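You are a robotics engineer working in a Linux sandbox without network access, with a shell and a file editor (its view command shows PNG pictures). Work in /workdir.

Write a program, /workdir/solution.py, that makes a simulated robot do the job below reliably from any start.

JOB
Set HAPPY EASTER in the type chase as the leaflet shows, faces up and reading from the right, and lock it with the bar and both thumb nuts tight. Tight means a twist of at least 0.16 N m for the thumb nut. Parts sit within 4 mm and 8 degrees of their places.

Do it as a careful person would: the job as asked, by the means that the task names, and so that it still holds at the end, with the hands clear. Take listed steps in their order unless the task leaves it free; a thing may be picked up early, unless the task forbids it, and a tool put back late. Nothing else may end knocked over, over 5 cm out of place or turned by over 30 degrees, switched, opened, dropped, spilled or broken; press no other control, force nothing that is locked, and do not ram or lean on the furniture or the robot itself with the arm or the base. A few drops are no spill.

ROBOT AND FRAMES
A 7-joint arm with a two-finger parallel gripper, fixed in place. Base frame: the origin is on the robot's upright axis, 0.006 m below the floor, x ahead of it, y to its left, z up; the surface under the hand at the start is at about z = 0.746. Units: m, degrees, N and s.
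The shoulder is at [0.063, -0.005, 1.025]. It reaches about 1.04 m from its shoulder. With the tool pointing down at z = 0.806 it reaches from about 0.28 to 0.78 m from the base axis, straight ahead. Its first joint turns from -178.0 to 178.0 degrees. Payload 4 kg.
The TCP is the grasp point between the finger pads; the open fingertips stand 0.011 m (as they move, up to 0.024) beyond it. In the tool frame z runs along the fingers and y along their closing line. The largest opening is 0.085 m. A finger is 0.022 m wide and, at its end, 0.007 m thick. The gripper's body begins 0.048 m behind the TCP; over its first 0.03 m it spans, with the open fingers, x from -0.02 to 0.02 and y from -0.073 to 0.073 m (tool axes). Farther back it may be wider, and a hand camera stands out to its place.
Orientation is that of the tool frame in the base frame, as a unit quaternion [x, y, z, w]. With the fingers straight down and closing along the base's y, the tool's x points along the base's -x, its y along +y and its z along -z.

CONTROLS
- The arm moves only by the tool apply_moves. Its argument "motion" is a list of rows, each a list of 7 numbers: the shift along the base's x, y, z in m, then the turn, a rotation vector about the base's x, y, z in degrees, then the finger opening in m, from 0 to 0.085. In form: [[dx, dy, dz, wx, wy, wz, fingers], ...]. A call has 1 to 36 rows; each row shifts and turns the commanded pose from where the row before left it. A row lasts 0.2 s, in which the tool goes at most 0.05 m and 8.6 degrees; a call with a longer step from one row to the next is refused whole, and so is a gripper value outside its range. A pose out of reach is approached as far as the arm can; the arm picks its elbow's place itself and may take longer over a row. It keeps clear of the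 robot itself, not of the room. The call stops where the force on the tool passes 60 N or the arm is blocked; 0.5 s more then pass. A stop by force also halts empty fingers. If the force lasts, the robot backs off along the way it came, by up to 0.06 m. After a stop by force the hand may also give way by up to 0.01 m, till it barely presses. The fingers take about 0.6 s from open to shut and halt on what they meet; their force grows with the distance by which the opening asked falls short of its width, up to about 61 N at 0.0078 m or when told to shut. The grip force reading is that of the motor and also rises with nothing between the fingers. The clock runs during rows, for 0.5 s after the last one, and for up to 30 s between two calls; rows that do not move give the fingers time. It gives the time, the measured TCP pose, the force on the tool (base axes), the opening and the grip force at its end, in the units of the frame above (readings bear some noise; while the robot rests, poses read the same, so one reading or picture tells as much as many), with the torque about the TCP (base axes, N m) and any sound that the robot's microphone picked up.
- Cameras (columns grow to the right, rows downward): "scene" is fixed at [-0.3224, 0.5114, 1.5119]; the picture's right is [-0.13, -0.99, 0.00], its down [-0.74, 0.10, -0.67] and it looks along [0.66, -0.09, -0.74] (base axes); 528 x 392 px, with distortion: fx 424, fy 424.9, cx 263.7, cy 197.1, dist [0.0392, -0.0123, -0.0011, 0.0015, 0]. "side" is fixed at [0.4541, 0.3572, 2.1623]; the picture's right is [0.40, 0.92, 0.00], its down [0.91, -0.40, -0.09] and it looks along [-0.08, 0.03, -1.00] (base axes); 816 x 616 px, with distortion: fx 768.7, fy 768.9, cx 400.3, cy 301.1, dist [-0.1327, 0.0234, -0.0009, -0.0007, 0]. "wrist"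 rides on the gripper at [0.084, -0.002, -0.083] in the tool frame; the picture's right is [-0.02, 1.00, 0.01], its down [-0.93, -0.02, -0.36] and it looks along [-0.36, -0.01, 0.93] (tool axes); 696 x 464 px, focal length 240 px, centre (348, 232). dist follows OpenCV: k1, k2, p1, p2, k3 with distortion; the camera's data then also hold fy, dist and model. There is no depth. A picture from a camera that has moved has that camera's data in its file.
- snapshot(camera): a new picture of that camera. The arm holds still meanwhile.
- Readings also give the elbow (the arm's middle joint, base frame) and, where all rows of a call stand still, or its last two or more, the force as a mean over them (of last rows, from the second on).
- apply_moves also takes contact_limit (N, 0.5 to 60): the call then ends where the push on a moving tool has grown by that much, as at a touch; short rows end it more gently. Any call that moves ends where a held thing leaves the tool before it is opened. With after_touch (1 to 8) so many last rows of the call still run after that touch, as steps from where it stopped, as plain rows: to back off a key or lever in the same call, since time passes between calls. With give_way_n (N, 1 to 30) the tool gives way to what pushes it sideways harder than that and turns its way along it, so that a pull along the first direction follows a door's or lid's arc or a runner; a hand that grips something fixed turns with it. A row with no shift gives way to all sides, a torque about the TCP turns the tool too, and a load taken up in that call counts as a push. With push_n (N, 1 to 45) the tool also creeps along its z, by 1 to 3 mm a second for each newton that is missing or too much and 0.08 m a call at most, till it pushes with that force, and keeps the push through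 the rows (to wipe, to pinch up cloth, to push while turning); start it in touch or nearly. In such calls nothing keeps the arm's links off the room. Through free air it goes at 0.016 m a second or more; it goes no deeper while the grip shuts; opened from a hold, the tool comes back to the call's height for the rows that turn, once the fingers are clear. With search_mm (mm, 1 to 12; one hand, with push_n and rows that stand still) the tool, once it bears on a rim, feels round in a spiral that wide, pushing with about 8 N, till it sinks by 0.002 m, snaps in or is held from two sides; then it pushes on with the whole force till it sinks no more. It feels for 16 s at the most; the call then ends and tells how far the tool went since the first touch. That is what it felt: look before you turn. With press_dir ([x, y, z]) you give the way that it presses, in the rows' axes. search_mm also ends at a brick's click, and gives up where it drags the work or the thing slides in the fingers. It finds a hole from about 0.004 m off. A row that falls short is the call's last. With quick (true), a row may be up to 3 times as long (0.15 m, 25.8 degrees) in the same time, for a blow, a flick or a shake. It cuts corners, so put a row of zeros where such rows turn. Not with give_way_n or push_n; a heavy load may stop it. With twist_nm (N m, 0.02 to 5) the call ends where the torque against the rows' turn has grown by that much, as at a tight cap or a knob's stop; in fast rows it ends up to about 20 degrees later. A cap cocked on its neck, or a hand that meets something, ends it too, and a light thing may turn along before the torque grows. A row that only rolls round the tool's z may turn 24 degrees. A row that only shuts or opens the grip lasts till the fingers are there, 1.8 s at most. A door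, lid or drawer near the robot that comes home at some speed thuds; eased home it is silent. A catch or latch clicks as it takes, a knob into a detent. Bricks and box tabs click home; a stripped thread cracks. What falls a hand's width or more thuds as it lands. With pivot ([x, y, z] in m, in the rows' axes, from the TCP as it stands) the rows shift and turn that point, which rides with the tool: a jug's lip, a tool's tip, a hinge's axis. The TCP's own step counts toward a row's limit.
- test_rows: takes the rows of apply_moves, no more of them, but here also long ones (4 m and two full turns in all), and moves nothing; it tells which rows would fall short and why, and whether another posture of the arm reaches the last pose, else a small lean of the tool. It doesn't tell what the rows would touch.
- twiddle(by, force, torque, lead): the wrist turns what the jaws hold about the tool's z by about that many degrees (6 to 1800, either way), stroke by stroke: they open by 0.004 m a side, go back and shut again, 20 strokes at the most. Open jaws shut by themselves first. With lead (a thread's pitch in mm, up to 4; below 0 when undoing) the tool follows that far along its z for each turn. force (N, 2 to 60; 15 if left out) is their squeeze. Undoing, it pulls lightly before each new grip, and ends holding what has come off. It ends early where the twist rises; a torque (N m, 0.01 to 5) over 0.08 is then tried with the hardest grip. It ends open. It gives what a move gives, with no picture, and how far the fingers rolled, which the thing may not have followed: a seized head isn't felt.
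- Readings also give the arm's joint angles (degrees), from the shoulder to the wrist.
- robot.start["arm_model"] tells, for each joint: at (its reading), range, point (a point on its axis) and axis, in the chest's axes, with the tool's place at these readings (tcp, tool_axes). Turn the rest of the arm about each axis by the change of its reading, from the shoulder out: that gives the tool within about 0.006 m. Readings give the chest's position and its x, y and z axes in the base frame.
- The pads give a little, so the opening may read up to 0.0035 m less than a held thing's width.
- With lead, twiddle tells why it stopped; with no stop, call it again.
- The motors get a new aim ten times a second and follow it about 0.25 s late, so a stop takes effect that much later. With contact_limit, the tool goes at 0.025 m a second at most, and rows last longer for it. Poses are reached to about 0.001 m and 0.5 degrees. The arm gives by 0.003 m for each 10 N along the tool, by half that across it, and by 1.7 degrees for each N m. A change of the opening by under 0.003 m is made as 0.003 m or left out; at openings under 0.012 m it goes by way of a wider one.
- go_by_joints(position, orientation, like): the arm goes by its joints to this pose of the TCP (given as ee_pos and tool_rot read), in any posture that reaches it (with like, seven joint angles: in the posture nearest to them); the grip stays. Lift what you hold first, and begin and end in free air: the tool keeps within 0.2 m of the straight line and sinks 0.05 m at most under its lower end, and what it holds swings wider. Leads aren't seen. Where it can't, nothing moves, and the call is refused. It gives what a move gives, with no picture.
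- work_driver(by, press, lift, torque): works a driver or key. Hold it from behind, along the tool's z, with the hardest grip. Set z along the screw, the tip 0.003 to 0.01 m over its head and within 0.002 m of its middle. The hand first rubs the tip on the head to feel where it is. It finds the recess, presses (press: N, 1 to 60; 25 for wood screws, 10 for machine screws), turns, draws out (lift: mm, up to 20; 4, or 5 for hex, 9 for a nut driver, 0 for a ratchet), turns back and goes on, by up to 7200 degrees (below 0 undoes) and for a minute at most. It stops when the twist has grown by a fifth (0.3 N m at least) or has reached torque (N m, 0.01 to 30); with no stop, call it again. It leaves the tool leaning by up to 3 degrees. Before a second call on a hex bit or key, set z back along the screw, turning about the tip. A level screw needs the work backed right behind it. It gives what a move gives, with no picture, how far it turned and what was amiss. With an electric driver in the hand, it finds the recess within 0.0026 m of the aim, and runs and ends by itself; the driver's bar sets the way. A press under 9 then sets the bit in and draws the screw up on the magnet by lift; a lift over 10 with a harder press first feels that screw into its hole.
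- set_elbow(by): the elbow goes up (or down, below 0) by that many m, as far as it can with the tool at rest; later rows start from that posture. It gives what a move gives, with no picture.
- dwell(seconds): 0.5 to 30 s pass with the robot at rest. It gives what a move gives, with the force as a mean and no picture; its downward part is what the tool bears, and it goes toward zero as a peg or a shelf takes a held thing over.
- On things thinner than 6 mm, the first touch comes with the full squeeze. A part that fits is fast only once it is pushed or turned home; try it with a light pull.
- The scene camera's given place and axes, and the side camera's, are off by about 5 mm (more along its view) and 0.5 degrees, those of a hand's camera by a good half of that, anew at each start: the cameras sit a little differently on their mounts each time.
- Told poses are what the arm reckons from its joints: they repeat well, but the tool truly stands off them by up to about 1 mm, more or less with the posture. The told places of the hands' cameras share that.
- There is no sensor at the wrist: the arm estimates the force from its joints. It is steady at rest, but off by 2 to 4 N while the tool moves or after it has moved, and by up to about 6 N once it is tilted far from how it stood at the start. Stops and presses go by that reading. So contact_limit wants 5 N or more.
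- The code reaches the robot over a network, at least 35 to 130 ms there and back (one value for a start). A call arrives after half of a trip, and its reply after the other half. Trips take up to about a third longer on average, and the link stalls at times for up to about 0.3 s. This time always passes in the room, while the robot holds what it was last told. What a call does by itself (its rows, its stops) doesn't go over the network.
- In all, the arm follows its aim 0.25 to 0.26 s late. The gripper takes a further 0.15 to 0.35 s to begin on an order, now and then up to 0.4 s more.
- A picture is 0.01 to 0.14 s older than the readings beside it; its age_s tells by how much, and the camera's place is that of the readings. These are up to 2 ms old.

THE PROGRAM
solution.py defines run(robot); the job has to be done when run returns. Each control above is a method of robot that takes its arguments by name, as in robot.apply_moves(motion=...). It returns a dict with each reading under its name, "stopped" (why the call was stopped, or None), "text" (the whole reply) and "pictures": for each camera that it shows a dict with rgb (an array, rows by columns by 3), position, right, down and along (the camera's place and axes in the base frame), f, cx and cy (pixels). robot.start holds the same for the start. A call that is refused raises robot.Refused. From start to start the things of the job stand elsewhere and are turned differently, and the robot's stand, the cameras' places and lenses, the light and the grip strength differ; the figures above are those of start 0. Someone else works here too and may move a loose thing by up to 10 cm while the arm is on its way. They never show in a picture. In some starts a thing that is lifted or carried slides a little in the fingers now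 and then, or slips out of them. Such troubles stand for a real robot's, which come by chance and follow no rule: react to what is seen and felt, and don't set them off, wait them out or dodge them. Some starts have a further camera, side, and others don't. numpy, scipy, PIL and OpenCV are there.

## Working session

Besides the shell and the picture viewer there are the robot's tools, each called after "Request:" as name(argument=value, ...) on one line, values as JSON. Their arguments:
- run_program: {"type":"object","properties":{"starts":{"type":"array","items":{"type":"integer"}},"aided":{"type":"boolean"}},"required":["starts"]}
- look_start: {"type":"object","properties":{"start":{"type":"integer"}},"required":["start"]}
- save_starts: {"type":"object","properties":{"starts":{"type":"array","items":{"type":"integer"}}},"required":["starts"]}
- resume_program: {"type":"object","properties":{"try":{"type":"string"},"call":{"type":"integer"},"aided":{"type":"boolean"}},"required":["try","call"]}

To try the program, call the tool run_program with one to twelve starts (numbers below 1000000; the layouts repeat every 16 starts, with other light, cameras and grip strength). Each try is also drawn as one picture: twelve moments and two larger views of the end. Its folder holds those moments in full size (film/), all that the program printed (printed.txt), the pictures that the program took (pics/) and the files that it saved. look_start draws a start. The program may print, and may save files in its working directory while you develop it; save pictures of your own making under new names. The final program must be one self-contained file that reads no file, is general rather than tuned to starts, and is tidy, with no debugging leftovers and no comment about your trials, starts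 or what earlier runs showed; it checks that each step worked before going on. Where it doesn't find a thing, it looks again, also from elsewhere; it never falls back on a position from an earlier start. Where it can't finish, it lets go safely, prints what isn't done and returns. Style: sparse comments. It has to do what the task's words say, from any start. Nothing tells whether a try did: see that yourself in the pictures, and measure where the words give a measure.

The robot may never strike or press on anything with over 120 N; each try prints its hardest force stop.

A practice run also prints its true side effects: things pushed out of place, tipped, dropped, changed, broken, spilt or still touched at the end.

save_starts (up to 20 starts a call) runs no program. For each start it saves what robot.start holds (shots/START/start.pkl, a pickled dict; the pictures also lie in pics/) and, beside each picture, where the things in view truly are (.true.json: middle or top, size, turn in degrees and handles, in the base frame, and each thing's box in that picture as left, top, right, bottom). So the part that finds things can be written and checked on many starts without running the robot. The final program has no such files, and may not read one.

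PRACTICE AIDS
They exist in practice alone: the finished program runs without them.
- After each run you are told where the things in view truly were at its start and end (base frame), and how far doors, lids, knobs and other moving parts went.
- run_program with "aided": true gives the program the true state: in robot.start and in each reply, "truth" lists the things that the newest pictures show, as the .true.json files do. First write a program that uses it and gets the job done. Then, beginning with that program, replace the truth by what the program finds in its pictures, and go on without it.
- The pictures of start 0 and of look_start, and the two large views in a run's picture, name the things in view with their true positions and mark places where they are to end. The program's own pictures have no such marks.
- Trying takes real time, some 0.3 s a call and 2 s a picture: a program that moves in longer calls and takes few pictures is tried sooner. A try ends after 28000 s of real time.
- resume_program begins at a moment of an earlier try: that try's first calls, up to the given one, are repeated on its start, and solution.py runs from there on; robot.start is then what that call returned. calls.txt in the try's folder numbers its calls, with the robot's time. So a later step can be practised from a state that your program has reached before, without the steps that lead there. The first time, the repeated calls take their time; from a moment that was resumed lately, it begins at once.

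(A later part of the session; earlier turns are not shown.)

```bash
cd /workdir; mkdir -p src dev; cat > solution.py <<'E'
import numpy as np, pickle, time, cv2
from scipy.spatial.transform import Rotation as Rot

def hand(psi, tilt=0.):
    return Rot.from_euler('z', psi, degrees=True) * Rot.from_euler('x', 180, degrees=True) * Rot.from_euler('y', tilt, degrees=True)

def run(robot):
    st = robot.start
    p = st['pictures']['scene']
    hsv = cv2.cvtColor(cv2.blur(p['rgb'], (5, 5)), cv2.COLOR_RGB2HSV)
    m = ((hsv[..., 0] > 45) & (hsv[..., 0] < 105) & (hsv[..., 1] > 60)).astype(np.uint8)
    n, lab, stats, cen = cv2.connectedComponentsWithStats(m)
    u, v = cen[1 + stats[1:, 4].argmax()]
    d = p['along'] + p['right'] * (u - p['cx']) / p['f'] + p['down'] * (v - p['cy']) / p['f']
    c = p['position'] + d * (0.74 - p['position'][2]) / d[2]
    c2 = p['position'] + p['along'] * (0.74 - p['position'][2]) / p['along'][2]
    az0 = np.degrees(np.arctan2(c[1], c[0] - 0.06))
    print('mat', c, c2, az0)
    e = np.array(st['ee_pos'])
    az = np.degrees(np.arctan2(e[1], e[0] - 0.06))
    j7 = st['joint angles'][6]
    psi = 180 + 360 * round((az + j7 - 180) / 360)
    cur = [np.array([az, np.hypot(e[0] - 0.06, e[1]), e[2], psi, 0])]
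    def pose(q):
        return np.array([0.06 + q[1] * np.cos(np.radians(q[0])), q[1] * np.sin(np.radians(q[0])), q[2]]), hand(q[3], q[4])
    def go(*q):
        q = np.array(q, float); d = q - cur[0]
        n = int(max(np.linalg.norm([d[0] * 0.011, d[1], d[2]]) / 0.045, np.hypot(d[3], d[4]) / 8.3)) + 1
        P = [pose(cur[0] + d * i / n) for i in range(n + 1)]
        rows = [[*(b[0] - a[0]), *(b[1] * a[1].inv()).as_rotvec(degrees=True), 0.085] for a, b in zip(P, P[1:])] + [[0] * 6 + [0.085]] * 2
        t = time.time()
        for i in range(0, len(rows), 36):
            r = robot.apply_moves(motion=rows[i:i + 36])
        print('go', np.round(P[-1][0], 4), r['ee_pos'], r['stopped'], r['joint angles'], r['time_s'], len(rows), round(time.time() - t, 1))
        cur[0] = q
    q = cur[0]
    go(q[0], q[1], 1.08, q[3], 0)
    s = 1 if az > az0 else -1
    for a, r in ((36, .42), (18, .42), (0, .40), (-18, .42), (-36, .42), (-30, .56), (-15, .54), (0, .52), (15, .54), (30, .56)):
        go(az0 + a * s, r, 1.07, az0 + a * s * 0.6, 28)
        t = time.time(); robot.snapshot(camera='wrist'); print(time.time() - t)
E
```

```text
(no output)
```

Request:
run_program(starts=[0,2,4,5,6,7,8,9,11,14,15,10])

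```text
start 0: the program ran to its end; ended at 25 s after 21 calls; force stops 0; side effects: none; picture: runs/004_start0/film.png
truly, at the start (base frame, m): type chase middle [0.435, 0.503, 0.76], turned -102.0 degrees; daisy ornament block middle [0.255, 0.823, 0.758], turned -58.0 degrees; letter h block middle [0.304, 0.679, 0.766], turned 99.0 degrees; letter a block middle [0.575, 0.123, 0.766], turned 1.0 degrees; letter p block middle [0.522, 0.217, 0.766], turned 17.0 degrees; letter p block middle [0.129, 0.695, 0.766], turned 30.0 degrees; letter y block middle [0.297, 0.563, 0.766], turned -39.0 degrees; daisy ornament block middle [0.652, 0.426, 0.758], turned -43.0 degrees; letter e block middle [0.341, 0.763, 0.758], turned 29.0 degrees; letter a block middle [0.7, 0.349, 0.758], turned -66.0 degrees; letter s block middle [0.022, 0.643, 0.758], turned 115.0 degrees; letter t block middle [0.419, 0.186, 0.758], turned -70.0 degrees; letter e block middle [0.214, 0.589, 0.766], turned 31.0 degrees; letter r block middle [0.456, 0.153, 0.758], turned 32.0 degrees; egg ornament block middle [0.359, 0.72, 0.758], turned 111.0 degrees; lock bar middle [0.605, 0.324, 0.76], turned 128.0 degrees
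truly, at the end (base frame, m): type chase middle [0.435, 0.503, 0.76], turned -102.0 degrees; daisy ornament block middle [0.255, 0.823, 0.758], turned -58.0 degrees; letter h block middle [0.304, 0.679, 0.766], turned 99.0 degrees; letter a block middle [0.575, 0.123, 0.766], turned 1.0 degrees; letter p block middle [0.522, 0.217, 0.766], turned 17.0 degrees; letter p block middle [0.129, 0.695, 0.766], turned 30.0 degrees; letter y block middle [0.297, 0.563, 0.766], turned -39.0 degrees; daisy ornament block middle [0.652, 0.426, 0.758], turned -43.0 degrees; letter e block middle [0.341, 0.763, 0.758], turned 29.0 degrees; letter a block middle [0.7, 0.349, 0.758], turned -66.0 degrees; letter s block middle [0.022, 0.643, 0.758], turned 115.0 degrees; letter t block middle [0.419, 0.186, 0.758], turned -70.0 degrees; letter e block middle [0.214, 0.589, 0.766], turned 31.0 degrees; letter r block middle [0.456, 0.153, 0.758], turned 32.0 degrees; egg ornament block middle [0.359, 0.72, 0.758], turned 111.0 degrees; lock bar middle [0.605, 0.324, 0.76], turned 128.0 degrees
mat [0.46332408 0.20038902 0.74      ] [0.3650475 0.422175  0.74     ] 26.420193348083075
go [0.4378 0.2776 1.08  ] [0.438, 0.2775, 1.0808] None [27.4, 22.4, -13.8, 72.6, 5.2, 85.5, 139.4] 1.6 5 0.7
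go [0.2545 0.3723 1.07  ] [0.2543, 0.3725, 1.0702] None [51.4, -1.8, -17.3, 110.6, 12.7, 45.4, -27.7] 6.4 19 2.0
0.6847312450408936
go [0.36  0.294 1.07 ] [0.36, 0.2939, 1.0698] None [41.1, -2.8, -6.1, 111.7, 5.9, 43.6, -13.0] 8.5 7 0.9
0.4266061782836914
go [0.4182 0.178  1.07  ] [0.4181, 0.1777, 1.0696] None [31.8, -6.0, 5.4, 114.6, 0.4, 43.6, 0.2] 10.7 7 0.9
0.4065251350402832
go [0.4755 0.0615 1.07  ] [0.4756, 0.0614, 1.0696] None [22.8, -3.5, 17.6, 112.4, -5.9, 43.5, 14.2] 12.8 7 0.9
0.5478382110595703
go [ 0.4741 -0.0699  1.07  ] [0.4741, -0.0701, 1.0701] None [13.1, -3.3, 28.9, 111.8, -11.4, 45.4, 27.2] 15.0 7 0.9
0.4689803123474121
go [ 0.6189 -0.035   1.07  ] [0.6189, -0.0351, 1.0698] None [15.4, 17.0, 31.3, 90.7, -24.2, 50.1, 32.8] 16.9 6 0.8
0.5151474475860596
go [0.5893 0.1069 1.07  ] [0.5891, 0.1067, 1.0698] None [30.0, 13.3, 26.6, 94.8, -15.9, 46.4, 20.1] 18.9 6 0.8
0.5408680438995361
go [0.5257 0.2314 1.07  ] [0.5255, 0.2316, 1.0701] None [43.8, 10.2, 21.2, 98.2, -7.1, 44.4, 6.4] 20.8 6 0.9
0.40949535369873047
go [0.4649 0.3573 1.07  ] [0.4646, 0.3572, 1.0699] None [58.4, 13.0, 19.0, 94.5, -2.4, 45.2, -4.2] 22.7 6 0.8
0.5422906875610352
go [0.3697 0.4665 1.07  ] [0.3697, 0.467, 1.0704] None [70.9, 16.0, 14.0, 90.2, 3.5, 47.0, -15.5] 24.7 6 0.8
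0.5707910060882568

start 2: the program ran to its end; ended at 24 s after 21 calls; force stops 0; side effects: none; picture: runs/004_start2/film.png
truly, at the start (base frame, m): type chase middle [0.498, 0.004, 0.751], turned 133.0 degrees; daisy ornament block middle [0.593, 0.315, 0.756], turned 142.0 degrees; letter h block middle [0.59, -0.217, 0.749], turned 136.0 degrees; letter a block middle [0.328, 0.276, 0.749], turned -66.0 degrees; letter p block middle [0.345, 0.375, 0.749], turned 81.0 degrees; letter p block middle [0.274, -0.257, 0.749], turned 95.0 degrees; letter y block middle [0.424, -0.291, 0.756], turned -116.0 degrees; daisy ornament block middle [0.325, -0.196, 0.749], turned 112.0 degrees; letter e block middle [0.585, 0.214, 0.756], turned -75.0 degrees; letter a block middle [0.517, 0.187, 0.756], turned -117.0 degrees; letter s block middle [0.457, 0.186, 0.756], turned -65.0 degrees; letter t block middle [0.278, -0.184, 0.749], turned -118.0 degrees; letter e block middle [0.558, 0.316, 0.756], turned -8.0 degrees; letter r block middle [0.592, -0.162, 0.749], turned -53.0 degrees; egg ornament block middle [0.658, 0.223, 0.749], turned 105.0 degrees; lock bar middle [0.504, -0.317, 0.751], turned -75.0 degrees
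truly, at the end (base frame, m): type chase middle [0.498, 0.004, 0.751], turned 133.0 degrees; daisy ornament block middle [0.593, 0.315, 0.756], turned 142.0 degrees; letter h block middle [0.59, -0.217, 0.749], turned 136.0 degrees; letter a block middle [0.328, 0.276, 0.749], turned -66.0 degrees; letter p block middle [0.345, 0.375, 0.749], turned 81.0 degrees; letter p block middle [0.274, -0.257, 0.749], turned 95.0 degrees; letter y block middle [0.424, -0.291, 0.756], turned -116.0 degrees; daisy ornament block middle [0.325, -0.196, 0.749], turned 112.0 degrees; letter e block middle [0.585, 0.214, 0.756], turned -75.0 degrees; letter a block middle [0.517, 0.187, 0.756], turned -117.0 degrees; letter s block middle [0.457, 0.186, 0.756], turned -65.0 degrees; letter t block middle [0.278, -0.184, 0.749], turned -118.0 degrees; letter e block middle [0.558, 0.316, 0.756], turned -8.0 degrees; letter r block middle [0.592, -0.162, 0.749], turned -53.0 degrees; egg ornament block middle [0.658, 0.223, 0.749], turned 105.0 degrees; lock bar middle [0.504, -0.317, 0.751], turned -75.0 degrees
mat [ 0.48763823 -0.01209056  0.74      ] [0.39482045 0.0691287  0.74      ] -1.6194848454806787
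go [ 0.5425 -0.0323  1.08  ] [0.5422, -0.0321, 1.0803] None [19.7, 26.3, 40.1, 71.0, -16.6, 88.4, -162.3] 1.4 4 0.6
go [ 0.3927 -0.2564  1.07  ] [0.3927, -0.2559, 1.0703] None [0.8, -4.6, 43.2, 112.2, -8.5, 45.0, 24.2] 6.6 22 2.2
0.6431832313537598
go [ 0.4556 -0.141   1.07  ] [0.4556, -0.1409, 1.0701] None [8.3, -4.1, 29.7, 112.4, -3.2, 43.8, 11.0] 8.6 7 0.9
0.4369029998779297
go [ 0.4598 -0.0113  1.07  ] [0.46, -0.0109, 1.07] None [15.5, -6.6, 15.6, 115.0, 3.2, 43.4, -3.1] 10.6 7 0.9
0.38172221183776855
go [0.463  0.1184 1.07  ] [0.4632, 0.1187, 1.0699] None [23.1, -2.8, 2.9, 111.7, 7.9, 44.0, -15.4] 12.6 7 0.9
0.5397686958312988
go [0.4066 0.2372 1.07  ] [0.4063, 0.2374, 1.0699] None [32.1, -1.9, -9.2, 110.8, 13.5, 45.6, -28.9] 14.6 7 0.9
0.4055304527282715
go [0.5527 0.2662 1.07  ] [0.5526, 0.2664, 1.0698] None [30.4, 16.2, -2.7, 89.7, 11.6, 47.7, -22.5] 16.4 6 0.8
0.5468451976776123
go [0.5853 0.125  1.07  ] [0.5852, 0.1245, 1.0701] None [16.0, 12.9, 0.8, 94.1, 5.1, 45.2, -10.7] 18.2 6 0.8
0.506406307220459
go [ 0.5798 -0.0147  1.07  ] [0.5791, -0.015, 1.0704] None [2.6, 10.0, 5.1, 97.7, -1.4, 44.2, 1.2] 20.0 6 0.8
0.4054112434387207
go [ 0.5774 -0.1544  1.07  ] [0.5776, -0.1548, 1.0699] None [-11.6, 13.1, 9.5, 93.9, -9.6, 46.1, 14.7] 21.8 6 0.8
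0.42833518981933594
go [ 0.5369 -0.2936  1.07  ] [0.5369, -0.2939, 1.0704] None [-26.1, 16.2, 13.3, 89.9, -16.4, 48.8, 26.5] 23.6 6 0.8
0.493746280670166

start 4: the program ran to its end; ended at 23 s after 21 calls; force stops 0; side effects: none; picture: runs/004_start4/film.png
truly, at the start (base frame, m): type chase middle [0.434, 0.377, 0.745], turned -52.0 degrees; daisy ornament block middle [0.08, 0.437, 0.743], turned 59.0 degrees; letter h block middle [0.259, 0.554, 0.751], turned 166.0 degrees; letter a block middle [0.483, 0.193, 0.751], turned -125.0 degrees; letter p block middle [0.247, 0.719, 0.743], turned 9.0 degrees; letter p block middle [0.224, 0.459, 0.751], turned -168.0 degrees; letter y block middle [0.339, 0.474, 0.743], turned 46.0 degrees; daisy ornament block middle [0.601, -0.006, 0.751], turned -19.0 degrees; letter e block middle [0.097, 0.542, 0.751], turned -178.0 degrees; letter a block middle [0.403, 0.072, 0.743], turned 140.0 degrees; letter s block middle [0.283, 0.417, 0.743], turned 122.0 degrees; letter t block middle [0.353, 0.13, 0.743], turned 113.0 degrees; letter e block middle [0.156, 0.657, 0.751], turned -65.0 degrees; letter r block middle [0.692, 0.207, 0.743], turned 34.0 degrees; egg ornament block middle [0.505, 0.137, 0.751], turned -147.0 degrees; lock bar middle [0.632, 0.151, 0.745], turned 135.0 degrees
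truly, at the end (base frame, m): type chase middle [0.434, 0.377, 0.745], turned -52.0 degrees; daisy ornament block middle [0.08, 0.437, 0.743], turned 59.0 degrees; letter h block middle [0.259, 0.554, 0.751], turned 166.0 degrees; letter a block middle [0.483, 0.193, 0.751], turned -125.0 degrees; letter p block middle [0.247, 0.719, 0.743], turned 9.0 degrees; letter p block middle [0.224, 0.459, 0.751], turned -168.0 degrees; letter y block middle [0.339, 0.474, 0.743], turned 46.0 degrees; daisy ornament block middle [0.601, -0.006, 0.751], turned -19.0 degrees; letter e block middle [0.097, 0.542, 0.751], turned -178.0 degrees; letter a block middle [0.403, 0.072, 0.743], turned 140.0 degrees; letter s block middle [0.283, 0.417, 0.743], turned 122.0 degrees; letter t block middle [0.353, 0.13, 0.743], turned 113.0 degrees; letter e block middle [0.156, 0.657, 0.751], turned -65.0 degrees; letter r block middle [0.692, 0.207, 0.743], turned 34.0 degrees; egg ornament block middle [0.505, 0.137, 0.751], turned -147.0 degrees; lock bar middle [0.632, 0.151, 0.745], turned 135.0 degrees
mat [0.45601499 0.28277207 0.74      ] [0.4243764  0.43251886 0.74      ] 35.52850095024765
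go [0.1991 0.4835 1.08  ] [0.1996, 0.4832, 1.0801] None [74.7, 26.6, 1.5, 65.5, -0.6, 87.9, 106.7] 1.6 5 1.1
go [0.1931 0.3984 1.07  ] [0.1928, 0.3981, 1.0705] None [83.9, -2.4, 5.2, 111.2, 14.0, 45.7, -28.8] 5.9 18 3.1
0.6093325614929199
go [0.3097 0.3377 1.07  ] [0.309, 0.338, 1.0703] None [73.0, -3.5, 14.9, 112.3, 9.2, 43.8, -16.6] 7.9 7 1.5
0.43902087211608887
go [0.3855 0.2324 1.07  ] [0.3855, 0.2321, 1.0709] None [63.4, -7.2, 24.7, 114.8, 6.3, 44.1, -6.1] 9.9 7 1.5
0.43848395347595215
go [0.4605 0.1265 1.07  ] [0.4603, 0.126, 1.0703] None [54.7, -5.2, 38.2, 112.9, -1.5, 43.2, 9.8] 12.0 7 1.5
0.6335532665252686
go [ 0.48   -0.0035  1.07  ] [0.4801, -0.0038, 1.0709] None [45.4, -5.2, 50.0, 112.0, -6.9, 45.2, 22.9] 14.0 7 1.4
0.4393150806427002
go [0.6174 0.054  1.07  ] [0.6175, 0.0543, 1.0702] None [38.0, 20.4, 51.6, 90.8, -34.6, 54.4, 40.9] 15.8 6 1.2
0.3959462642669678
go [0.5657 0.1894 1.07  ] [0.5654, 0.1895, 1.0704] None [56.5, 16.1, 50.4, 95.2, -26.7, 49.4, 29.2] 17.6 6 0.7
0.4634418487548828
go [0.4832 0.3022 1.07  ] [0.4834, 0.3017, 1.0708] None [75.2, 12.5, 49.3, 98.5, -17.3, 46.2, 15.9] 19.4 6 0.7
0.3684835433959961
go [0.4033 0.4168 1.07  ] [0.4029, 0.4169, 1.0707] None [88.2, 15.5, 46.2, 94.8, -14.3, 46.8, 6.0] 21.2 6 0.7
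0.35503697395324707
go [0.292  0.5097 1.07  ] [0.2918, 0.5092, 1.0709] None [101.1, 18.6, 43.4, 90.7, -11.3, 48.0, -3.3] 23.0 6 0.7
0.46610116958618164

start 5: the program ran to its end; ended at 24 s after 21 calls; force stops 0; side effects: none; picture: runs/004_start5/film.png
truly, at the start (base frame, m): type chase middle [0.571, 0.049, 0.748], turned 159.0 degrees; daisy ornament block middle [0.514, -0.141, 0.754], turned 141.0 degrees; letter h block middle [0.431, -0.215, 0.745], turned 158.0 degrees; letter a block middle [0.668, 0.424, 0.747], turned -98.0 degrees; letter p block middle [0.359, 0.353, 0.747], turned -99.0 degrees; letter p block middle [0.534, 0.446, 0.754], turned 87.0 degrees; letter y block middle [0.45, 0.418, 0.754], turned -81.0 degrees; daisy ornament block middle [0.692, -0.256, 0.754], turned -121.0 degrees; letter e block middle [0.371, 0.425, 0.747], turned 10.0 degrees; letter a block middle [0.455, -0.186, 0.754], turned 163.0 degrees; letter s block middle [0.363, 0.206, 0.747], turned 22.0 degrees; letter t block middle [0.703, -0.204, 0.75], turned -49.0 degrees; letter e block middle [0.54, 0.235, 0.754], turned -135.0 degrees; letter r block middle [0.725, -0.148, 0.747], turned 19.0 degrees; egg ornament block middle [0.413, 0.223, 0.747], turned -171.0 degrees; lock bar middle [0.628, -0.182, 0.749], turned 92.0 degrees
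truly, at the end (base frame, m): type chase middle [0.571, 0.049, 0.748], turned 159.0 degrees; daisy ornament block middle [0.514, -0.141, 0.754], turned 141.0 degrees; letter h block middle [0.431, -0.215, 0.745], turned 158.0 degrees; letter a block middle [0.668, 0.424, 0.747], turned -98.0 degrees; letter p block middle [0.359, 0.353, 0.747], turned -99.0 degrees; letter p block middle [0.534, 0.446, 0.754], turned 87.0 degrees; letter y block middle [0.45, 0.418, 0.754], turned -81.0 degrees; daisy ornament block middle [0.692, -0.256, 0.754], turned -121.0 degrees; letter e block middle [0.371, 0.425, 0.747], turned 10.0 degrees; letter a block middle [0.455, -0.186, 0.754], turned 163.0 degrees; letter s block middle [0.363, 0.206, 0.747], turned 22.0 degrees; letter t block middle [0.703, -0.204, 0.75], turned -49.0 degrees; letter e block middle [0.54, 0.235, 0.754], turned -135.0 degrees; letter r block middle [0.725, -0.148, 0.747], turned 19.0 degrees; egg ornament block middle [0.413, 0.223, 0.747], turned -171.0 degrees; lock bar middle [0.628, -0.182, 0.749], turned 92.0 degrees
mat [ 0.69964116 -0.08415126  0.74      ] [0.55782841 0.07972493 0.74      ] -7.49479642478001
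go [0.5406 0.0584 1.08  ] [0.5398, 0.0586, 1.0798] None [-22.6, 33.0, -55.8, 68.7, 26.7, 91.0, 152.0] 1.6 5 0.6
go [0.4291 0.2004 1.07  ] [0.4281, 0.2005, 1.0697] None [-6.7, -1.5, -41.0, 110.1, 12.2, 45.4, -27.3] 7.0 23 2.1
0.7270433902740479
go [0.473  0.0766 1.07  ] [0.4725, 0.0762, 1.0695] None [-15.7, -2.3, -28.2, 110.9, 4.9, 43.8, -12.3] 9.0 7 0.8
0.4257502555847168
go [ 0.4566 -0.0522  1.07  ] [0.4561, -0.0525, 1.0696] None [-23.8, -5.7, -14.4, 114.0, -2.9, 43.7, 3.2] 11.0 7 0.8
0.39438295364379883
go [ 0.4391 -0.1808  1.07  ] [0.4382, -0.1813, 1.0693] None [-31.4, -2.8, -1.6, 111.7, -7.8, 43.9, 15.5] 12.9 7 0.8
0.4752013683319092
go [ 0.3647 -0.2891  1.07  ] [0.3635, -0.2893, 1.0694] None [-40.2, -2.5, 10.7, 111.5, -13.8, 45.6, 29.4] 14.9 7 0.7
0.38315510749816895
go [ 0.5043 -0.3409  1.07  ] [0.5043, -0.3409, 1.0695] None [-35.4, 15.9, 8.6, 90.1, -14.2, 47.9, 24.5] 16.7 6 0.7
0.36571621894836426
go [ 0.5589 -0.2066  1.07  ] [0.5585, -0.2065, 1.0694] None [-21.2, 12.9, 4.7, 94.2, -7.4, 45.4, 12.6] 18.5 6 0.7
0.5000121593475342
go [ 0.5756 -0.0678  1.07  ] [0.575, -0.0674, 1.0703] None [-7.3, 10.3, 0.3, 97.4, 0.0, 44.5, 0.0] 20.3 6 0.7
0.37015247344970703
go [0.5954 0.0705 1.07  ] [0.5949, 0.0704, 1.0698] None [6.1, 13.1, -4.1, 94.0, 6.6, 45.3, -12.0] 22.1 6 0.7
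0.3598041534423828
go [0.5774 0.2143 1.07  ] [0.577, 0.214, 1.0694] None [20.9, 16.5, -7.5, 89.4, 13.7, 48.2, -24.2] 23.9 6 0.7
0.5259091854095459

start 6: the program ran to its end; ended at 23 s after 21 calls; force stops 0; side effects: none; picture: runs/004_start6/film.png
truly, at the start (base frame, m): type chase middle [0.342, 0.381, 0.762], turned 44.0 degrees; daisy ornament block middle [0.203, 0.422, 0.756], turned 104.0 degrees; letter h block middle [0.4, 0.104, 0.76], turned 49.0 degrees; letter a block middle [0.01, 0.649, 0.758], turned 118.0 degrees; letter p block middle [0.232, 0.506, 0.768], turned 33.0 degrees; letter p block middle [0.694, 0.262, 0.76], turned 100.0 degrees; letter y block middle [0.562, 0.124, 0.768], turned -12.0 degrees; daisy ornament block middle [0.349, 0.156, 0.76], turned -142.0 degrees; letter e block middle [0.247, 0.627, 0.76], turned 165.0 degrees; letter a block middle [0.473, 0.212, 0.768], turned 85.0 degrees; letter s block middle [0.015, 0.433, 0.76], turned -137.0 degrees; letter t block middle [0.143, 0.449, 0.768], turned 57.0 degrees; letter e block middle [0.176, 0.706, 0.76], turned 41.0 degrees; letter r block middle [0.569, 0.382, 0.76], turned -146.0 degrees; egg ornament block middle [0.008, 0.583, 0.768], turned 102.0 degrees; lock bar middle [0.604, 0.26, 0.762], turned -53.0 degrees
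truly, at the end (base frame, m): type chase middle [0.342, 0.381, 0.762], turned 44.0 degrees; daisy ornament block middle [0.203, 0.422, 0.756], turned 104.0 degrees; letter h block middle [0.4, 0.104, 0.76], turned 49.0 degrees; letter a block middle [0.01, 0.649, 0.758], turned 118.0 degrees; letter p block middle [0.232, 0.506, 0.768], turned 33.0 degrees; letter p block middle [0.694, 0.262, 0.76], turned 100.0 degrees; letter y block middle [0.562, 0.124, 0.768], turned -12.0 degrees; daisy ornament block middle [0.349, 0.156, 0.76], turned -142.0 degrees; letter e block middle [0.247, 0.627, 0.76], turned 165.0 degrees; letter a block middle [0.473, 0.212, 0.768], turned 85.0 degrees; letter s block middle [0.015, 0.433, 0.76], turned -137.0 degrees; letter t block middle [0.143, 0.449, 0.768], turned 57.0 degrees; letter e block middle [0.176, 0.706, 0.76], turned 41.0 degrees; letter r block middle [0.569, 0.382, 0.76], turned -146.0 degrees; egg ornament block middle [0.008, 0.583, 0.768], turned 102.0 degrees; lock bar middle [0.604, 0.26, 0.762], turned -53.0 degrees
mat [0.44901011 0.47291289 0.74      ] [0.34405216 0.43988782 0.74      ] 50.55986639453333
go [0.2648 0.3371 1.08  ] [0.2652, 0.3372, 1.0802] None [56.9, 11.5, -2.0, 87.1, 0.4, 81.3, 121.1] 1.2 3 0.5
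go [0.0852 0.4192 1.07  ] [0.0853, 0.4191, 1.0701] None [76.4, -1.8, -16.5, 110.6, 12.9, 45.4, -28.0] 5.4 16 1.8
0.8167324066162109
go [0.2135 0.3909 1.07  ] [0.2144, 0.3902, 1.0704] None [65.5, -2.8, -5.9, 111.6, 6.2, 43.7, -13.5] 7.5 7 0.8
0.45044779777526855
go [0.3141 0.3089 1.07  ] [0.3145, 0.3087, 1.07] None [55.9, -6.1, 5.2, 114.7, 0.7, 43.3, -0.2] 9.6 7 0.9
0.4539053440093994
go [0.414 0.226 1.07 ] [0.4146, 0.2257, 1.0702] None [46.7, -3.4, 17.4, 112.1, -6.0, 43.8, 13.9] 11.7 7 0.9
0.5747504234313965
go [0.4665 0.1056 1.07  ] [0.4669, 0.1056, 1.0707] None [36.7, -3.2, 28.2, 111.6, -11.2, 45.5, 26.9] 13.8 7 0.9
0.505622148513794
go [0.5843 0.1967 1.07  ] [0.5847, 0.1966, 1.0704] None [40.0, 17.1, 32.2, 90.7, -25.0, 50.3, 33.6] 15.7 6 0.8
0.4415628910064697
go [0.4993 0.314  1.07  ] [0.4991, 0.3139, 1.07] None [54.8, 13.3, 27.5, 95.0, -16.5, 46.4, 20.7] 17.6 6 0.8
0.5801985263824463
go [0.3903 0.4016 1.07  ] [0.3907, 0.4016, 1.0706] None [71.1, 10.4, 25.1, 98.1, -8.4, 44.7, 7.8] 19.5 6 0.8
0.4142322540283203
go [0.2834 0.4916 1.07  ] [0.2835, 0.4915, 1.0696] None [82.5, 13.1, 19.0, 94.5, -2.5, 45.2, -4.0] 21.4 6 0.8
0.485443115234375
go [0.1518 0.5524 1.07  ] [0.1522, 0.5526, 1.0702] None [86.7, 16.1, 3.1, 89.7, 8.4, 47.6, -19.7] 23.3 6 0.8
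0.6079103946685791

start 7: the program ran to its end; ended at 27 s after 21 calls; force stops 0; side effects: none; picture: runs/004_start7/film.png
truly, at the start (base frame, m): type chase middle [0.608, 0.138, 0.743], turned -91.0 degrees; daisy ornament block middle [0.339, 0.324, 0.742], turned -111.0 degrees; letter h block middle [0.361, -0.121, 0.742], turned -27.0 degrees; letter a block middle [0.354, 0.266, 0.742], turned 143.0 degrees; letter p block middle [0.342, 0.369, 0.742], turned -162.0 degrees; letter p block middle [0.684, -0.026, 0.742], turned 100.0 degrees; letter y block middle [0.488, 0.519, 0.749], turned 171.0 degrees; daisy ornament block middle [0.544, 0.433, 0.749], turned 109.0 degrees; letter e block middle [0.457, -0.117, 0.749], turned 26.0 degrees; letter a block middle [0.533, -0.252, 0.749], turned -83.0 degrees; letter s block middle [0.401, 0.489, 0.749], turned -31.0 degrees; letter t block middle [0.406, -0.067, 0.749], turned 51.0 degrees; letter e block middle [0.315, 0.435, 0.742], turned 142.0 degrees; letter r block middle [0.672, -0.132, 0.742], turned -24.0 degrees; egg ornament block middle [0.581, 0.304, 0.749], turned -15.0 degrees; lock bar middle [0.604, -0.14, 0.744], turned 113.0 degrees
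truly, at the end (base frame, m): type chase middle [0.608, 0.138, 0.743], turned -91.0 degrees; daisy ornament block middle [0.339, 0.324, 0.742], turned -111.0 degrees; letter h block middle [0.361, -0.121, 0.742], turned -27.0 degrees; letter a block middle [0.354, 0.266, 0.742], turned 143.0 degrees; letter p block middle [0.342, 0.369, 0.742], turned -162.0 degrees; letter p block middle [0.684, -0.026, 0.742], turned 100.0 degrees; letter y block middle [0.488, 0.519, 0.749], turned 171.0 degrees; daisy ornament block middle [0.544, 0.433, 0.749], turned 109.0 degrees; letter e block middle [0.457, -0.117, 0.749], turned 26.0 degrees; letter a block middle [0.533, -0.252, 0.749], turned -83.0 degrees; letter s block middle [0.401, 0.489, 0.749], turned -31.0 degrees; letter t block middle [0.406, -0.067, 0.749], turned 51.0 degrees; letter e block middle [0.315, 0.435, 0.742], turned 142.0 degrees; letter r block middle [0.672, -0.132, 0.742], turned -24.0 degrees; egg ornament block middle [0.581, 0.304, 0.749], turned -15.0 degrees; lock bar middle [0.604, -0.14, 0.744], turned 113.0 degrees
mat [0.50945031 0.10305011 0.74      ] [0.39228238 0.13679018 0.74      ] 12.913595088748869
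go [0.5534 0.0096 1.08  ] [0.5535, 0.0099, 1.08] None [-30.7, 39.3, -68.4, 66.1, 36.2, 95.8, 152.0] 1.6 5 0.7
go [ 0.4464 -0.1647  1.07  ] [0.447, -0.1649, 1.0711] None [-69.4, -1.5, -37.5, 109.8, -15.6, 46.3, 31.3] 7.2 25 2.4
0.6633710861206055
go [ 0.4783 -0.0372  1.07  ] [0.4785, -0.0374, 1.0707] None [-58.3, -2.5, -46.5, 110.4, -11.4, 44.6, 19.7] 9.4 7 0.9
0.44646191596984863
go [0.4499 0.0894 1.07  ] [0.4503, 0.0896, 1.0714] None [-34.1, -6.6, -40.9, 113.0, -9.5, 44.6, 10.1] 12.5 7 1.3
0.7354903221130371
go [0.4203 0.2158 1.07  ] [0.4206, 0.2159, 1.0713] None [-26.0, -3.1, -56.5, 110.3, 1.5, 43.6, -8.3] 14.7 7 0.9
0.6606872081756592
go [0.336  0.3166 1.07  ] [0.3367, 0.3164, 1.0712] None [-17.6, -2.3, -69.8, 109.4, 9.2, 45.0, -23.2] 16.9 7 0.9
0.569411039352417
go [0.4701 0.3813 1.07  ] [0.4709, 0.3818, 1.0704] None [9.1, 25.5, -56.7, 88.1, 41.2, 56.7, -44.6] 19.1 6 0.9
0.6908543109893799
go [0.5372 0.2528 1.07  ] [0.5373, 0.2524, 1.0708] None [-11.6, 22.1, -58.3, 92.5, 35.3, 52.0, -34.7] 21.1 6 0.8
0.47418689727783203
go [0.5668 0.1162 1.07  ] [0.5669, 0.116, 1.0709] None [-32.7, 19.2, -60.5, 96.0, 28.5, 48.5, -23.6] 23.1 6 0.8
0.46450257301330566
go [ 0.5996 -0.0197  1.07  ] [0.6004, -0.0201, 1.071] None [-45.9, 22.4, -58.6, 92.3, 26.7, 49.0, -14.9] 25.0 6 0.8
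0.6196489334106445
go [ 0.5953 -0.1645  1.07  ] [0.5957, -0.1644, 1.0712] None [-59.7, 25.7, -57.7, 88.3, 25.1, 50.1, -6.6] 27.0 6 0.8
0.4244272708892822

start 8: the program ran to its end; ended at 24 s after 21 calls; force stops 0; side effects: none; picture: runs/004_start8/film.png
truly, at the start (base frame, m): type chase middle [0.567, 0.016, 0.762], turned 110.0 degrees; daisy ornament block middle [0.285, 0.354, 0.76], turned 149.0 degrees; letter h block middle [0.566, -0.234, 0.767], turned -78.0 degrees; letter a block middle [0.464, 0.306, 0.767], turned -6.0 degrees; letter p block middle [0.586, 0.357, 0.757], turned -5.0 degrees; letter p block middle [0.347, -0.383, 0.76], turned -22.0 degrees; letter y block middle [0.334, 0.148, 0.76], turned -76.0 degrees; daisy ornament block middle [0.571, -0.344, 0.767], turned 121.0 degrees; letter e block middle [0.506, 0.179, 0.767], turned 115.0 degrees; letter a block middle [0.564, -0.136, 0.76], turned 9.0 degrees; letter s block middle [0.288, 0.254, 0.76], turned 54.0 degrees; letter t block middle [0.508, -0.324, 0.767], turned 13.0 degrees; letter e block middle [0.446, 0.12, 0.76], turned -103.0 degrees; letter r block middle [0.51, -0.416, 0.76], turned -21.0 degrees; egg ornament block middle [0.311, 0.307, 0.76], turned -28.0 degrees; lock bar middle [0.642, -0.249, 0.754], turned 95.0 degrees
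truly, at the end (base frame, m): type chase middle [0.567, 0.016, 0.762], turned 110.0 degrees; daisy ornament block middle [0.285, 0.354, 0.76], turned 149.0 degrees; letter h block middle [0.566, -0.234, 0.767], turned -78.0 degrees; letter a block middle [0.464, 0.306, 0.767], turned -6.0 degrees; letter p block middle [0.586, 0.357, 0.757], turned -5.0 degrees; letter p block middle [0.347, -0.383, 0.76], turned -22.0 degrees; letter y block middle [0.334, 0.148, 0.76], turned -76.0 degrees; daisy ornament block middle [0.571, -0.344, 0.767], turned 121.0 degrees; letter e block middle [0.506, 0.179, 0.767], turned 115.0 degrees; letter a block middle [0.564, -0.136, 0.76], turned 9.0 degrees; letter s block middle [0.288, 0.254, 0.76], turned 54.0 degrees; letter t block middle [0.508, -0.324, 0.767], turned 13.0 degrees; letter e block middle [0.446, 0.12, 0.76], turned -103.0 degrees; letter r block middle [0.51, -0.416, 0.76], turned -21.0 degrees; egg ornament block middle [0.311, 0.307, 0.76], turned -28.0 degrees; lock bar middle [0.642, -0.249, 0.754], turned 95.0 degrees
mat [0.43889571 0.02038706 0.74      ] [0.51310876 0.00925401 0.74      ] 3.079917099992922
go [ 0.4575 -0.0442  1.08  ] [0.4574, -0.0447, 1.0803] None [121.5, -44.7, 77.3, 87.9, 44.3, 100.4, 140.9] 1.4 4 0.6
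go [ 0.4126 -0.2283  1.07  ] [0.4128, -0.2287, 1.0702] None [27.7, -7.7, 62.3, 112.2, -2.1, 44.8, 18.7] 7.3 27 2.3
0.5661187171936035
go [ 0.4658 -0.1081  1.07  ] [0.4656, -0.1087, 1.0696] None [31.8, -6.0, 46.5, 113.0, 1.3, 43.3, 7.2] 9.3 7 0.8
0.3481733798980713
go [0.4594 0.0215 1.07  ] [0.4597, 0.0212, 1.0701] None [36.6, -7.7, 29.5, 115.1, 7.9, 44.0, -7.8] 11.3 7 0.8
0.41997694969177246
go [0.4519 0.1511 1.07  ] [0.4512, 0.1506, 1.0694] None [43.0, -3.7, 17.3, 112.6, 9.6, 43.6, -17.1] 13.3 7 0.8
0.51483154296875
go [0.386  0.2648 1.07  ] [0.3856, 0.264, 1.0695] None [51.0, -2.3, 4.9, 111.2, 13.8, 45.7, -28.9] 15.3 7 0.8
0.519721269607544
go [0.5292 0.3057 1.07  ] [0.5293, 0.3055, 1.0694] None [47.2, 16.1, 13.5, 90.0, 4.1, 47.3, -16.2] 17.1 6 0.7
0.48659849166870117
go [0.5733 0.1676 1.07  ] [0.5731, 0.1673, 1.0695] None [32.8, 13.0, 16.2, 94.3, -1.5, 45.4, -4.9] 18.9 6 0.7
0.5709993839263916
go [0.5792 0.0279 1.07  ] [0.5788, 0.0272, 1.0703] None [19.2, 10.2, 19.9, 97.9, -6.9, 44.7, 6.5] 20.7 6 0.7
0.39868664741516113
go [ 0.5884 -0.1115  1.07  ] [0.5881, -0.1121, 1.0697] None [4.1, 13.4, 23.5, 94.3, -14.8, 46.9, 19.1] 22.5 6 0.7
0.40573906898498535
go [ 0.5593 -0.2535  1.07  ] [0.5594, -0.2547, 1.0704] None [-10.3, 16.9, 28.6, 90.3, -23.4, 50.3, 32.1] 24.3 6 0.8
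0.5464646816253662

start 9: the program ran to its end; ended at 23 s after 21 calls; force stops 0; side effects: none; picture: runs/004_start9/film.png
truly, at the start (base frame, m): type chase middle [0.386, 0.384, 0.754], turned 19.0 degrees; daisy ornament block middle [0.313, 0.672, 0.752], turned 67.0 degrees; letter h block middle [0.615, 0.159, 0.76], turned -170.0 degrees; letter a block middle [0.006, 0.559, 0.752], turned -25.0 degrees; letter p block middle [0.665, 0.172, 0.76], turned 116.0 degrees; letter p block middle [0.35, 0.126, 0.752], turned -175.0 degrees; letter y block middle [0.492, 0.181, 0.76], turned 19.0 degrees; daisy ornament block middle [0.262, 0.551, 0.76], turned 61.0 degrees; letter e block middle [0.192, 0.619, 0.76], turned 82.0 degrees; letter a block middle [0.381, 0.197, 0.752], turned 146.0 degrees; letter s block middle [0.265, 0.728, 0.752], turned 87.0 degrees; letter t block middle [0.696, 0.218, 0.75], turned -158.0 degrees; letter e block middle [0.185, 0.729, 0.758], turned 39.0 degrees; letter r block middle [0.147, 0.444, 0.76], turned -135.0 degrees; egg ornament block middle [0.046, 0.524, 0.752], turned 39.0 degrees; lock bar middle [0.52, 0.298, 0.751], turned 39.0 degrees
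truly, at the end (base frame, m): type chase middle [0.386, 0.384, 0.754], turned 19.0 degrees; daisy ornament block middle [0.313, 0.672, 0.752], turned 67.0 degrees; letter h block middle [0.615, 0.159, 0.76], turned -170.0 degrees; letter a block middle [0.006, 0.559, 0.752], turned -25.0 degrees; letter p block middle [0.665, 0.172, 0.76], turned 116.0 degrees; letter p block middle [0.35, 0.126, 0.752], turned -175.0 degrees; letter y block middle [0.492, 0.181, 0.76], turned 19.0 degrees; daisy ornament block middle [0.262, 0.551, 0.76], turned 61.0 degrees; letter e block middle [0.192, 0.619, 0.76], turned 82.0 degrees; letter a block middle [0.381, 0.197, 0.752], turned 146.0 degrees; letter s block middle [0.265, 0.728, 0.752], turned 87.0 degrees; letter t block middle [0.696, 0.218, 0.75], turned -158.0 degrees; letter e block middle [0.185, 0.729, 0.758], turned 39.0 degrees; letter r block middle [0.147, 0.444, 0.76], turned -135.0 degrees; egg ornament block middle [0.046, 0.524, 0.752], turned 39.0 degrees; lock bar middle [0.52, 0.298, 0.751], turned 39.0 degrees
mat [0.70930601 0.3041809  0.74      ] [0.37874644 0.478231   0.74      ] 25.10171767986803
go [0.0973 0.4413 1.08  ] [0.0966, 0.4412, 1.0799] None [83.1, 18.1, -2.9, 78.4, 0.9, 83.5, 94.0] 1.4 4 0.6
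go [0.263  0.3677 1.07  ] [0.2621, 0.3673, 1.0695] None [73.0, -2.4, 4.3, 111.5, 14.8, 45.4, -30.1] 5.8 19 1.8
0.6389532089233398
go [0.3667 0.287  1.07  ] [0.3656, 0.2869, 1.07] None [62.3, -3.6, 14.9, 112.3, 8.6, 43.8, -15.8] 7.9 7 0.8
0.343517541885376
go [0.4222 0.1697 1.07  ] [0.4211, 0.1696, 1.0702] None [52.8, -7.5, 24.3, 115.3, 6.4, 43.7, -6.5] 9.9 7 0.8
0.38696789741516113
go [0.4768 0.0519 1.07  ] [0.4764, 0.0517, 1.0697] None [44.2, -4.9, 38.5, 112.7, -2.1, 43.7, 10.7] 12.0 7 0.8
0.5707550048828125
go [ 0.4724 -0.0794  1.07  ] [0.4714, -0.0804, 1.0696] None [35.0, -5.5, 49.8, 112.5, -6.3, 44.6, 22.5] 14.1 7 0.8
0.4117608070373535
go [ 0.618  -0.0478  1.07  ] [0.6173, -0.0484, 1.0696] None [25.6, 19.6, 48.6, 90.9, -32.9, 53.5, 39.8] 15.9 6 0.7
0.3863253593444824
go [0.5916 0.0947 1.07  ] [0.5904, 0.0944, 1.0702] None [44.0, 15.6, 47.4, 95.1, -25.1, 49.1, 27.9] 17.8 6 0.7
0.5667848587036133
go [0.5309 0.2206 1.07  ] [0.5299, 0.2202, 1.0702] None [62.1, 11.9, 45.7, 98.7, -15.9, 45.8, 14.2] 19.6 6 0.7
0.385819673538208
go [0.473  0.3478 1.07  ] [0.4726, 0.3474, 1.0693] None [74.6, 14.8, 42.1, 95.2, -12.7, 46.1, 4.8] 21.5 6 0.7
0.3691837787628174
go [0.3804 0.4593 1.07  ] [0.3794, 0.4591, 1.0693] None [88.4, 18.1, 40.0, 90.8, -9.6, 47.6, -5.0] 23.3 6 0.8
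0.5086638927459717

start 11: the program ran to its end; ended at 24 s after 21 calls; force stops 0; side effects: none; picture: runs/004_start11/film.png
truly, at the start (base frame, m): type chase middle [0.604, 0.065, 0.751], turned 114.0 degrees; daisy ornament block middle [0.37, 0.248, 0.749], turned -78.0 degrees; letter h block middle [0.519, -0.302, 0.758], turned 112.0 degrees; letter a block middle [0.696, 0.46, 0.749], turned 144.0 degrees; letter p block middle [0.365, 0.367, 0.749], turned 38.0 degrees; letter p block middle [0.345, -0.147, 0.749], turned 107.0 degrees; letter y block middle [0.672, 0.229, 0.749], turned -6.0 degrees; daisy ornament block middle [0.354, -0.065, 0.749], turned 58.0 degrees; letter e block middle [0.372, 0.455, 0.749], turned 71.0 degrees; letter a block middle [0.345, -0.297, 0.749], turned 144.0 degrees; letter s block middle [0.569, 0.434, 0.758], turned -97.0 degrees; letter t block middle [0.515, -0.098, 0.758], turned 113.0 degrees; letter e block middle [0.432, 0.274, 0.758], turned 170.0 degrees; letter r block middle [0.575, -0.107, 0.758], turned 166.0 degrees; egg ornament block middle [0.65, 0.377, 0.749], turned 143.0 degrees; lock bar middle [0.677, -0.225, 0.749], turned 29.0 degrees
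truly, at the end (base frame, m): type chase middle [0.604, 0.065, 0.751], turned 114.0 degrees; daisy ornament block middle [0.37, 0.248, 0.749], turned -78.0 degrees; letter h block middle [0.519, -0.302, 0.758], turned 112.0 degrees; letter a block middle [0.696, 0.46, 0.749], turned 144.0 degrees; letter p block middle [0.365, 0.367, 0.749], turned 38.0 degrees; letter p block middle [0.345, -0.147, 0.749], turned 107.0 degrees; letter y block middle [0.672, 0.229, 0.749], turned -6.0 degrees; daisy ornament block middle [0.354, -0.065, 0.749], turned 58.0 degrees; letter e block middle [0.372, 0.455, 0.749], turned 71.0 degrees; letter a block middle [0.345, -0.297, 0.749], turned 144.0 degrees; letter s block middle [0.569, 0.434, 0.758], turned -97.0 degrees; letter t block middle [0.515, -0.098, 0.758], turned 113.0 degrees; letter e block middle [0.432, 0.274, 0.758], turned 170.0 degrees; letter r block middle [0.575, -0.107, 0.758], turned 166.0 degrees; egg ornament block middle [0.65, 0.377, 0.749], turned 143.0 degrees; lock bar middle [0.677, -0.225, 0.749], turned 29.0 degrees
mat [0.41655445 0.02313783 0.74      ] [0.48375141 0.06381389 0.74      ] 3.7128795405482378
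go [0.4468 0.2479 1.08  ] [0.4463, 0.2481, 1.0805] None [14.9, 22.7, -27.6, 74.3, 10.3, 85.4, 138.5] 1.2 3 0.9
go [0.3831 0.2684 1.07  ] [0.3828, 0.2683, 1.0712] None [25.3, -1.8, -20.7, 110.3, 12.6, 45.7, -27.3] 6.2 21 3.5
0.6748123168945312
go [0.4502 0.1554 1.07  ] [0.4495, 0.1549, 1.071] None [15.5, -2.7, -9.0, 111.3, 5.9, 44.1, -12.9] 8.3 7 1.4
0.4308454990386963
go [0.4592 0.0259 1.07  ] [0.4587, 0.0257, 1.0705] None [6.6, -6.0, 3.0, 114.4, 0.3, 43.8, 0.0] 10.3 7 1.4
0.5446209907531738
go [ 0.467  -0.1036  1.07  ] [0.4663, -0.1038, 1.0702] None [-1.8, -3.5, 15.5, 112.1, -5.6, 43.9, 13.7] 12.4 7 1.4
0.577338457107544
go [ 0.4151 -0.2243  1.07  ] [0.414, -0.2239, 1.0705] None [-11.0, -3.5, 27.5, 112.0, -11.3, 45.2, 27.1] 14.4 7 1.6
0.4249563217163086
go [ 0.5621 -0.248   1.07  ] [0.5613, -0.248, 1.0707] None [-11.4, 16.4, 25.8, 90.6, -21.8, 49.7, 30.6] 16.3 6 1.4
0.42940616607666016
go [ 0.5896 -0.1057  1.07  ] [0.5889, -0.1058, 1.0706] None [3.1, 13.0, 21.3, 94.5, -14.0, 46.5, 18.5] 18.1 6 1.3
0.6371862888336182
go [0.5789 0.0337 1.07  ] [0.5778, 0.0339, 1.0706] None [17.0, 9.9, 16.1, 98.1, -5.2, 44.3, 4.9] 20.0 6 1.3
0.46252012252807617
go [0.5715 0.1732 1.07  ] [0.5704, 0.1732, 1.0708] None [29.4, 12.8, 10.8, 94.2, 1.3, 45.4, -7.5] 21.9 6 1.3
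0.45076751708984375
go [0.5258 0.3108 1.07  ] [0.5246, 0.3113, 1.0701] None [44.9, 15.9, 9.4, 90.2, 5.9, 47.1, -17.9] 23.7 6 1.3
0.6511209011077881

start 14: the program ran to its end; ended at 23 s after 21 calls; force stops 0; side effects: none; picture: runs/004_start14/film.png
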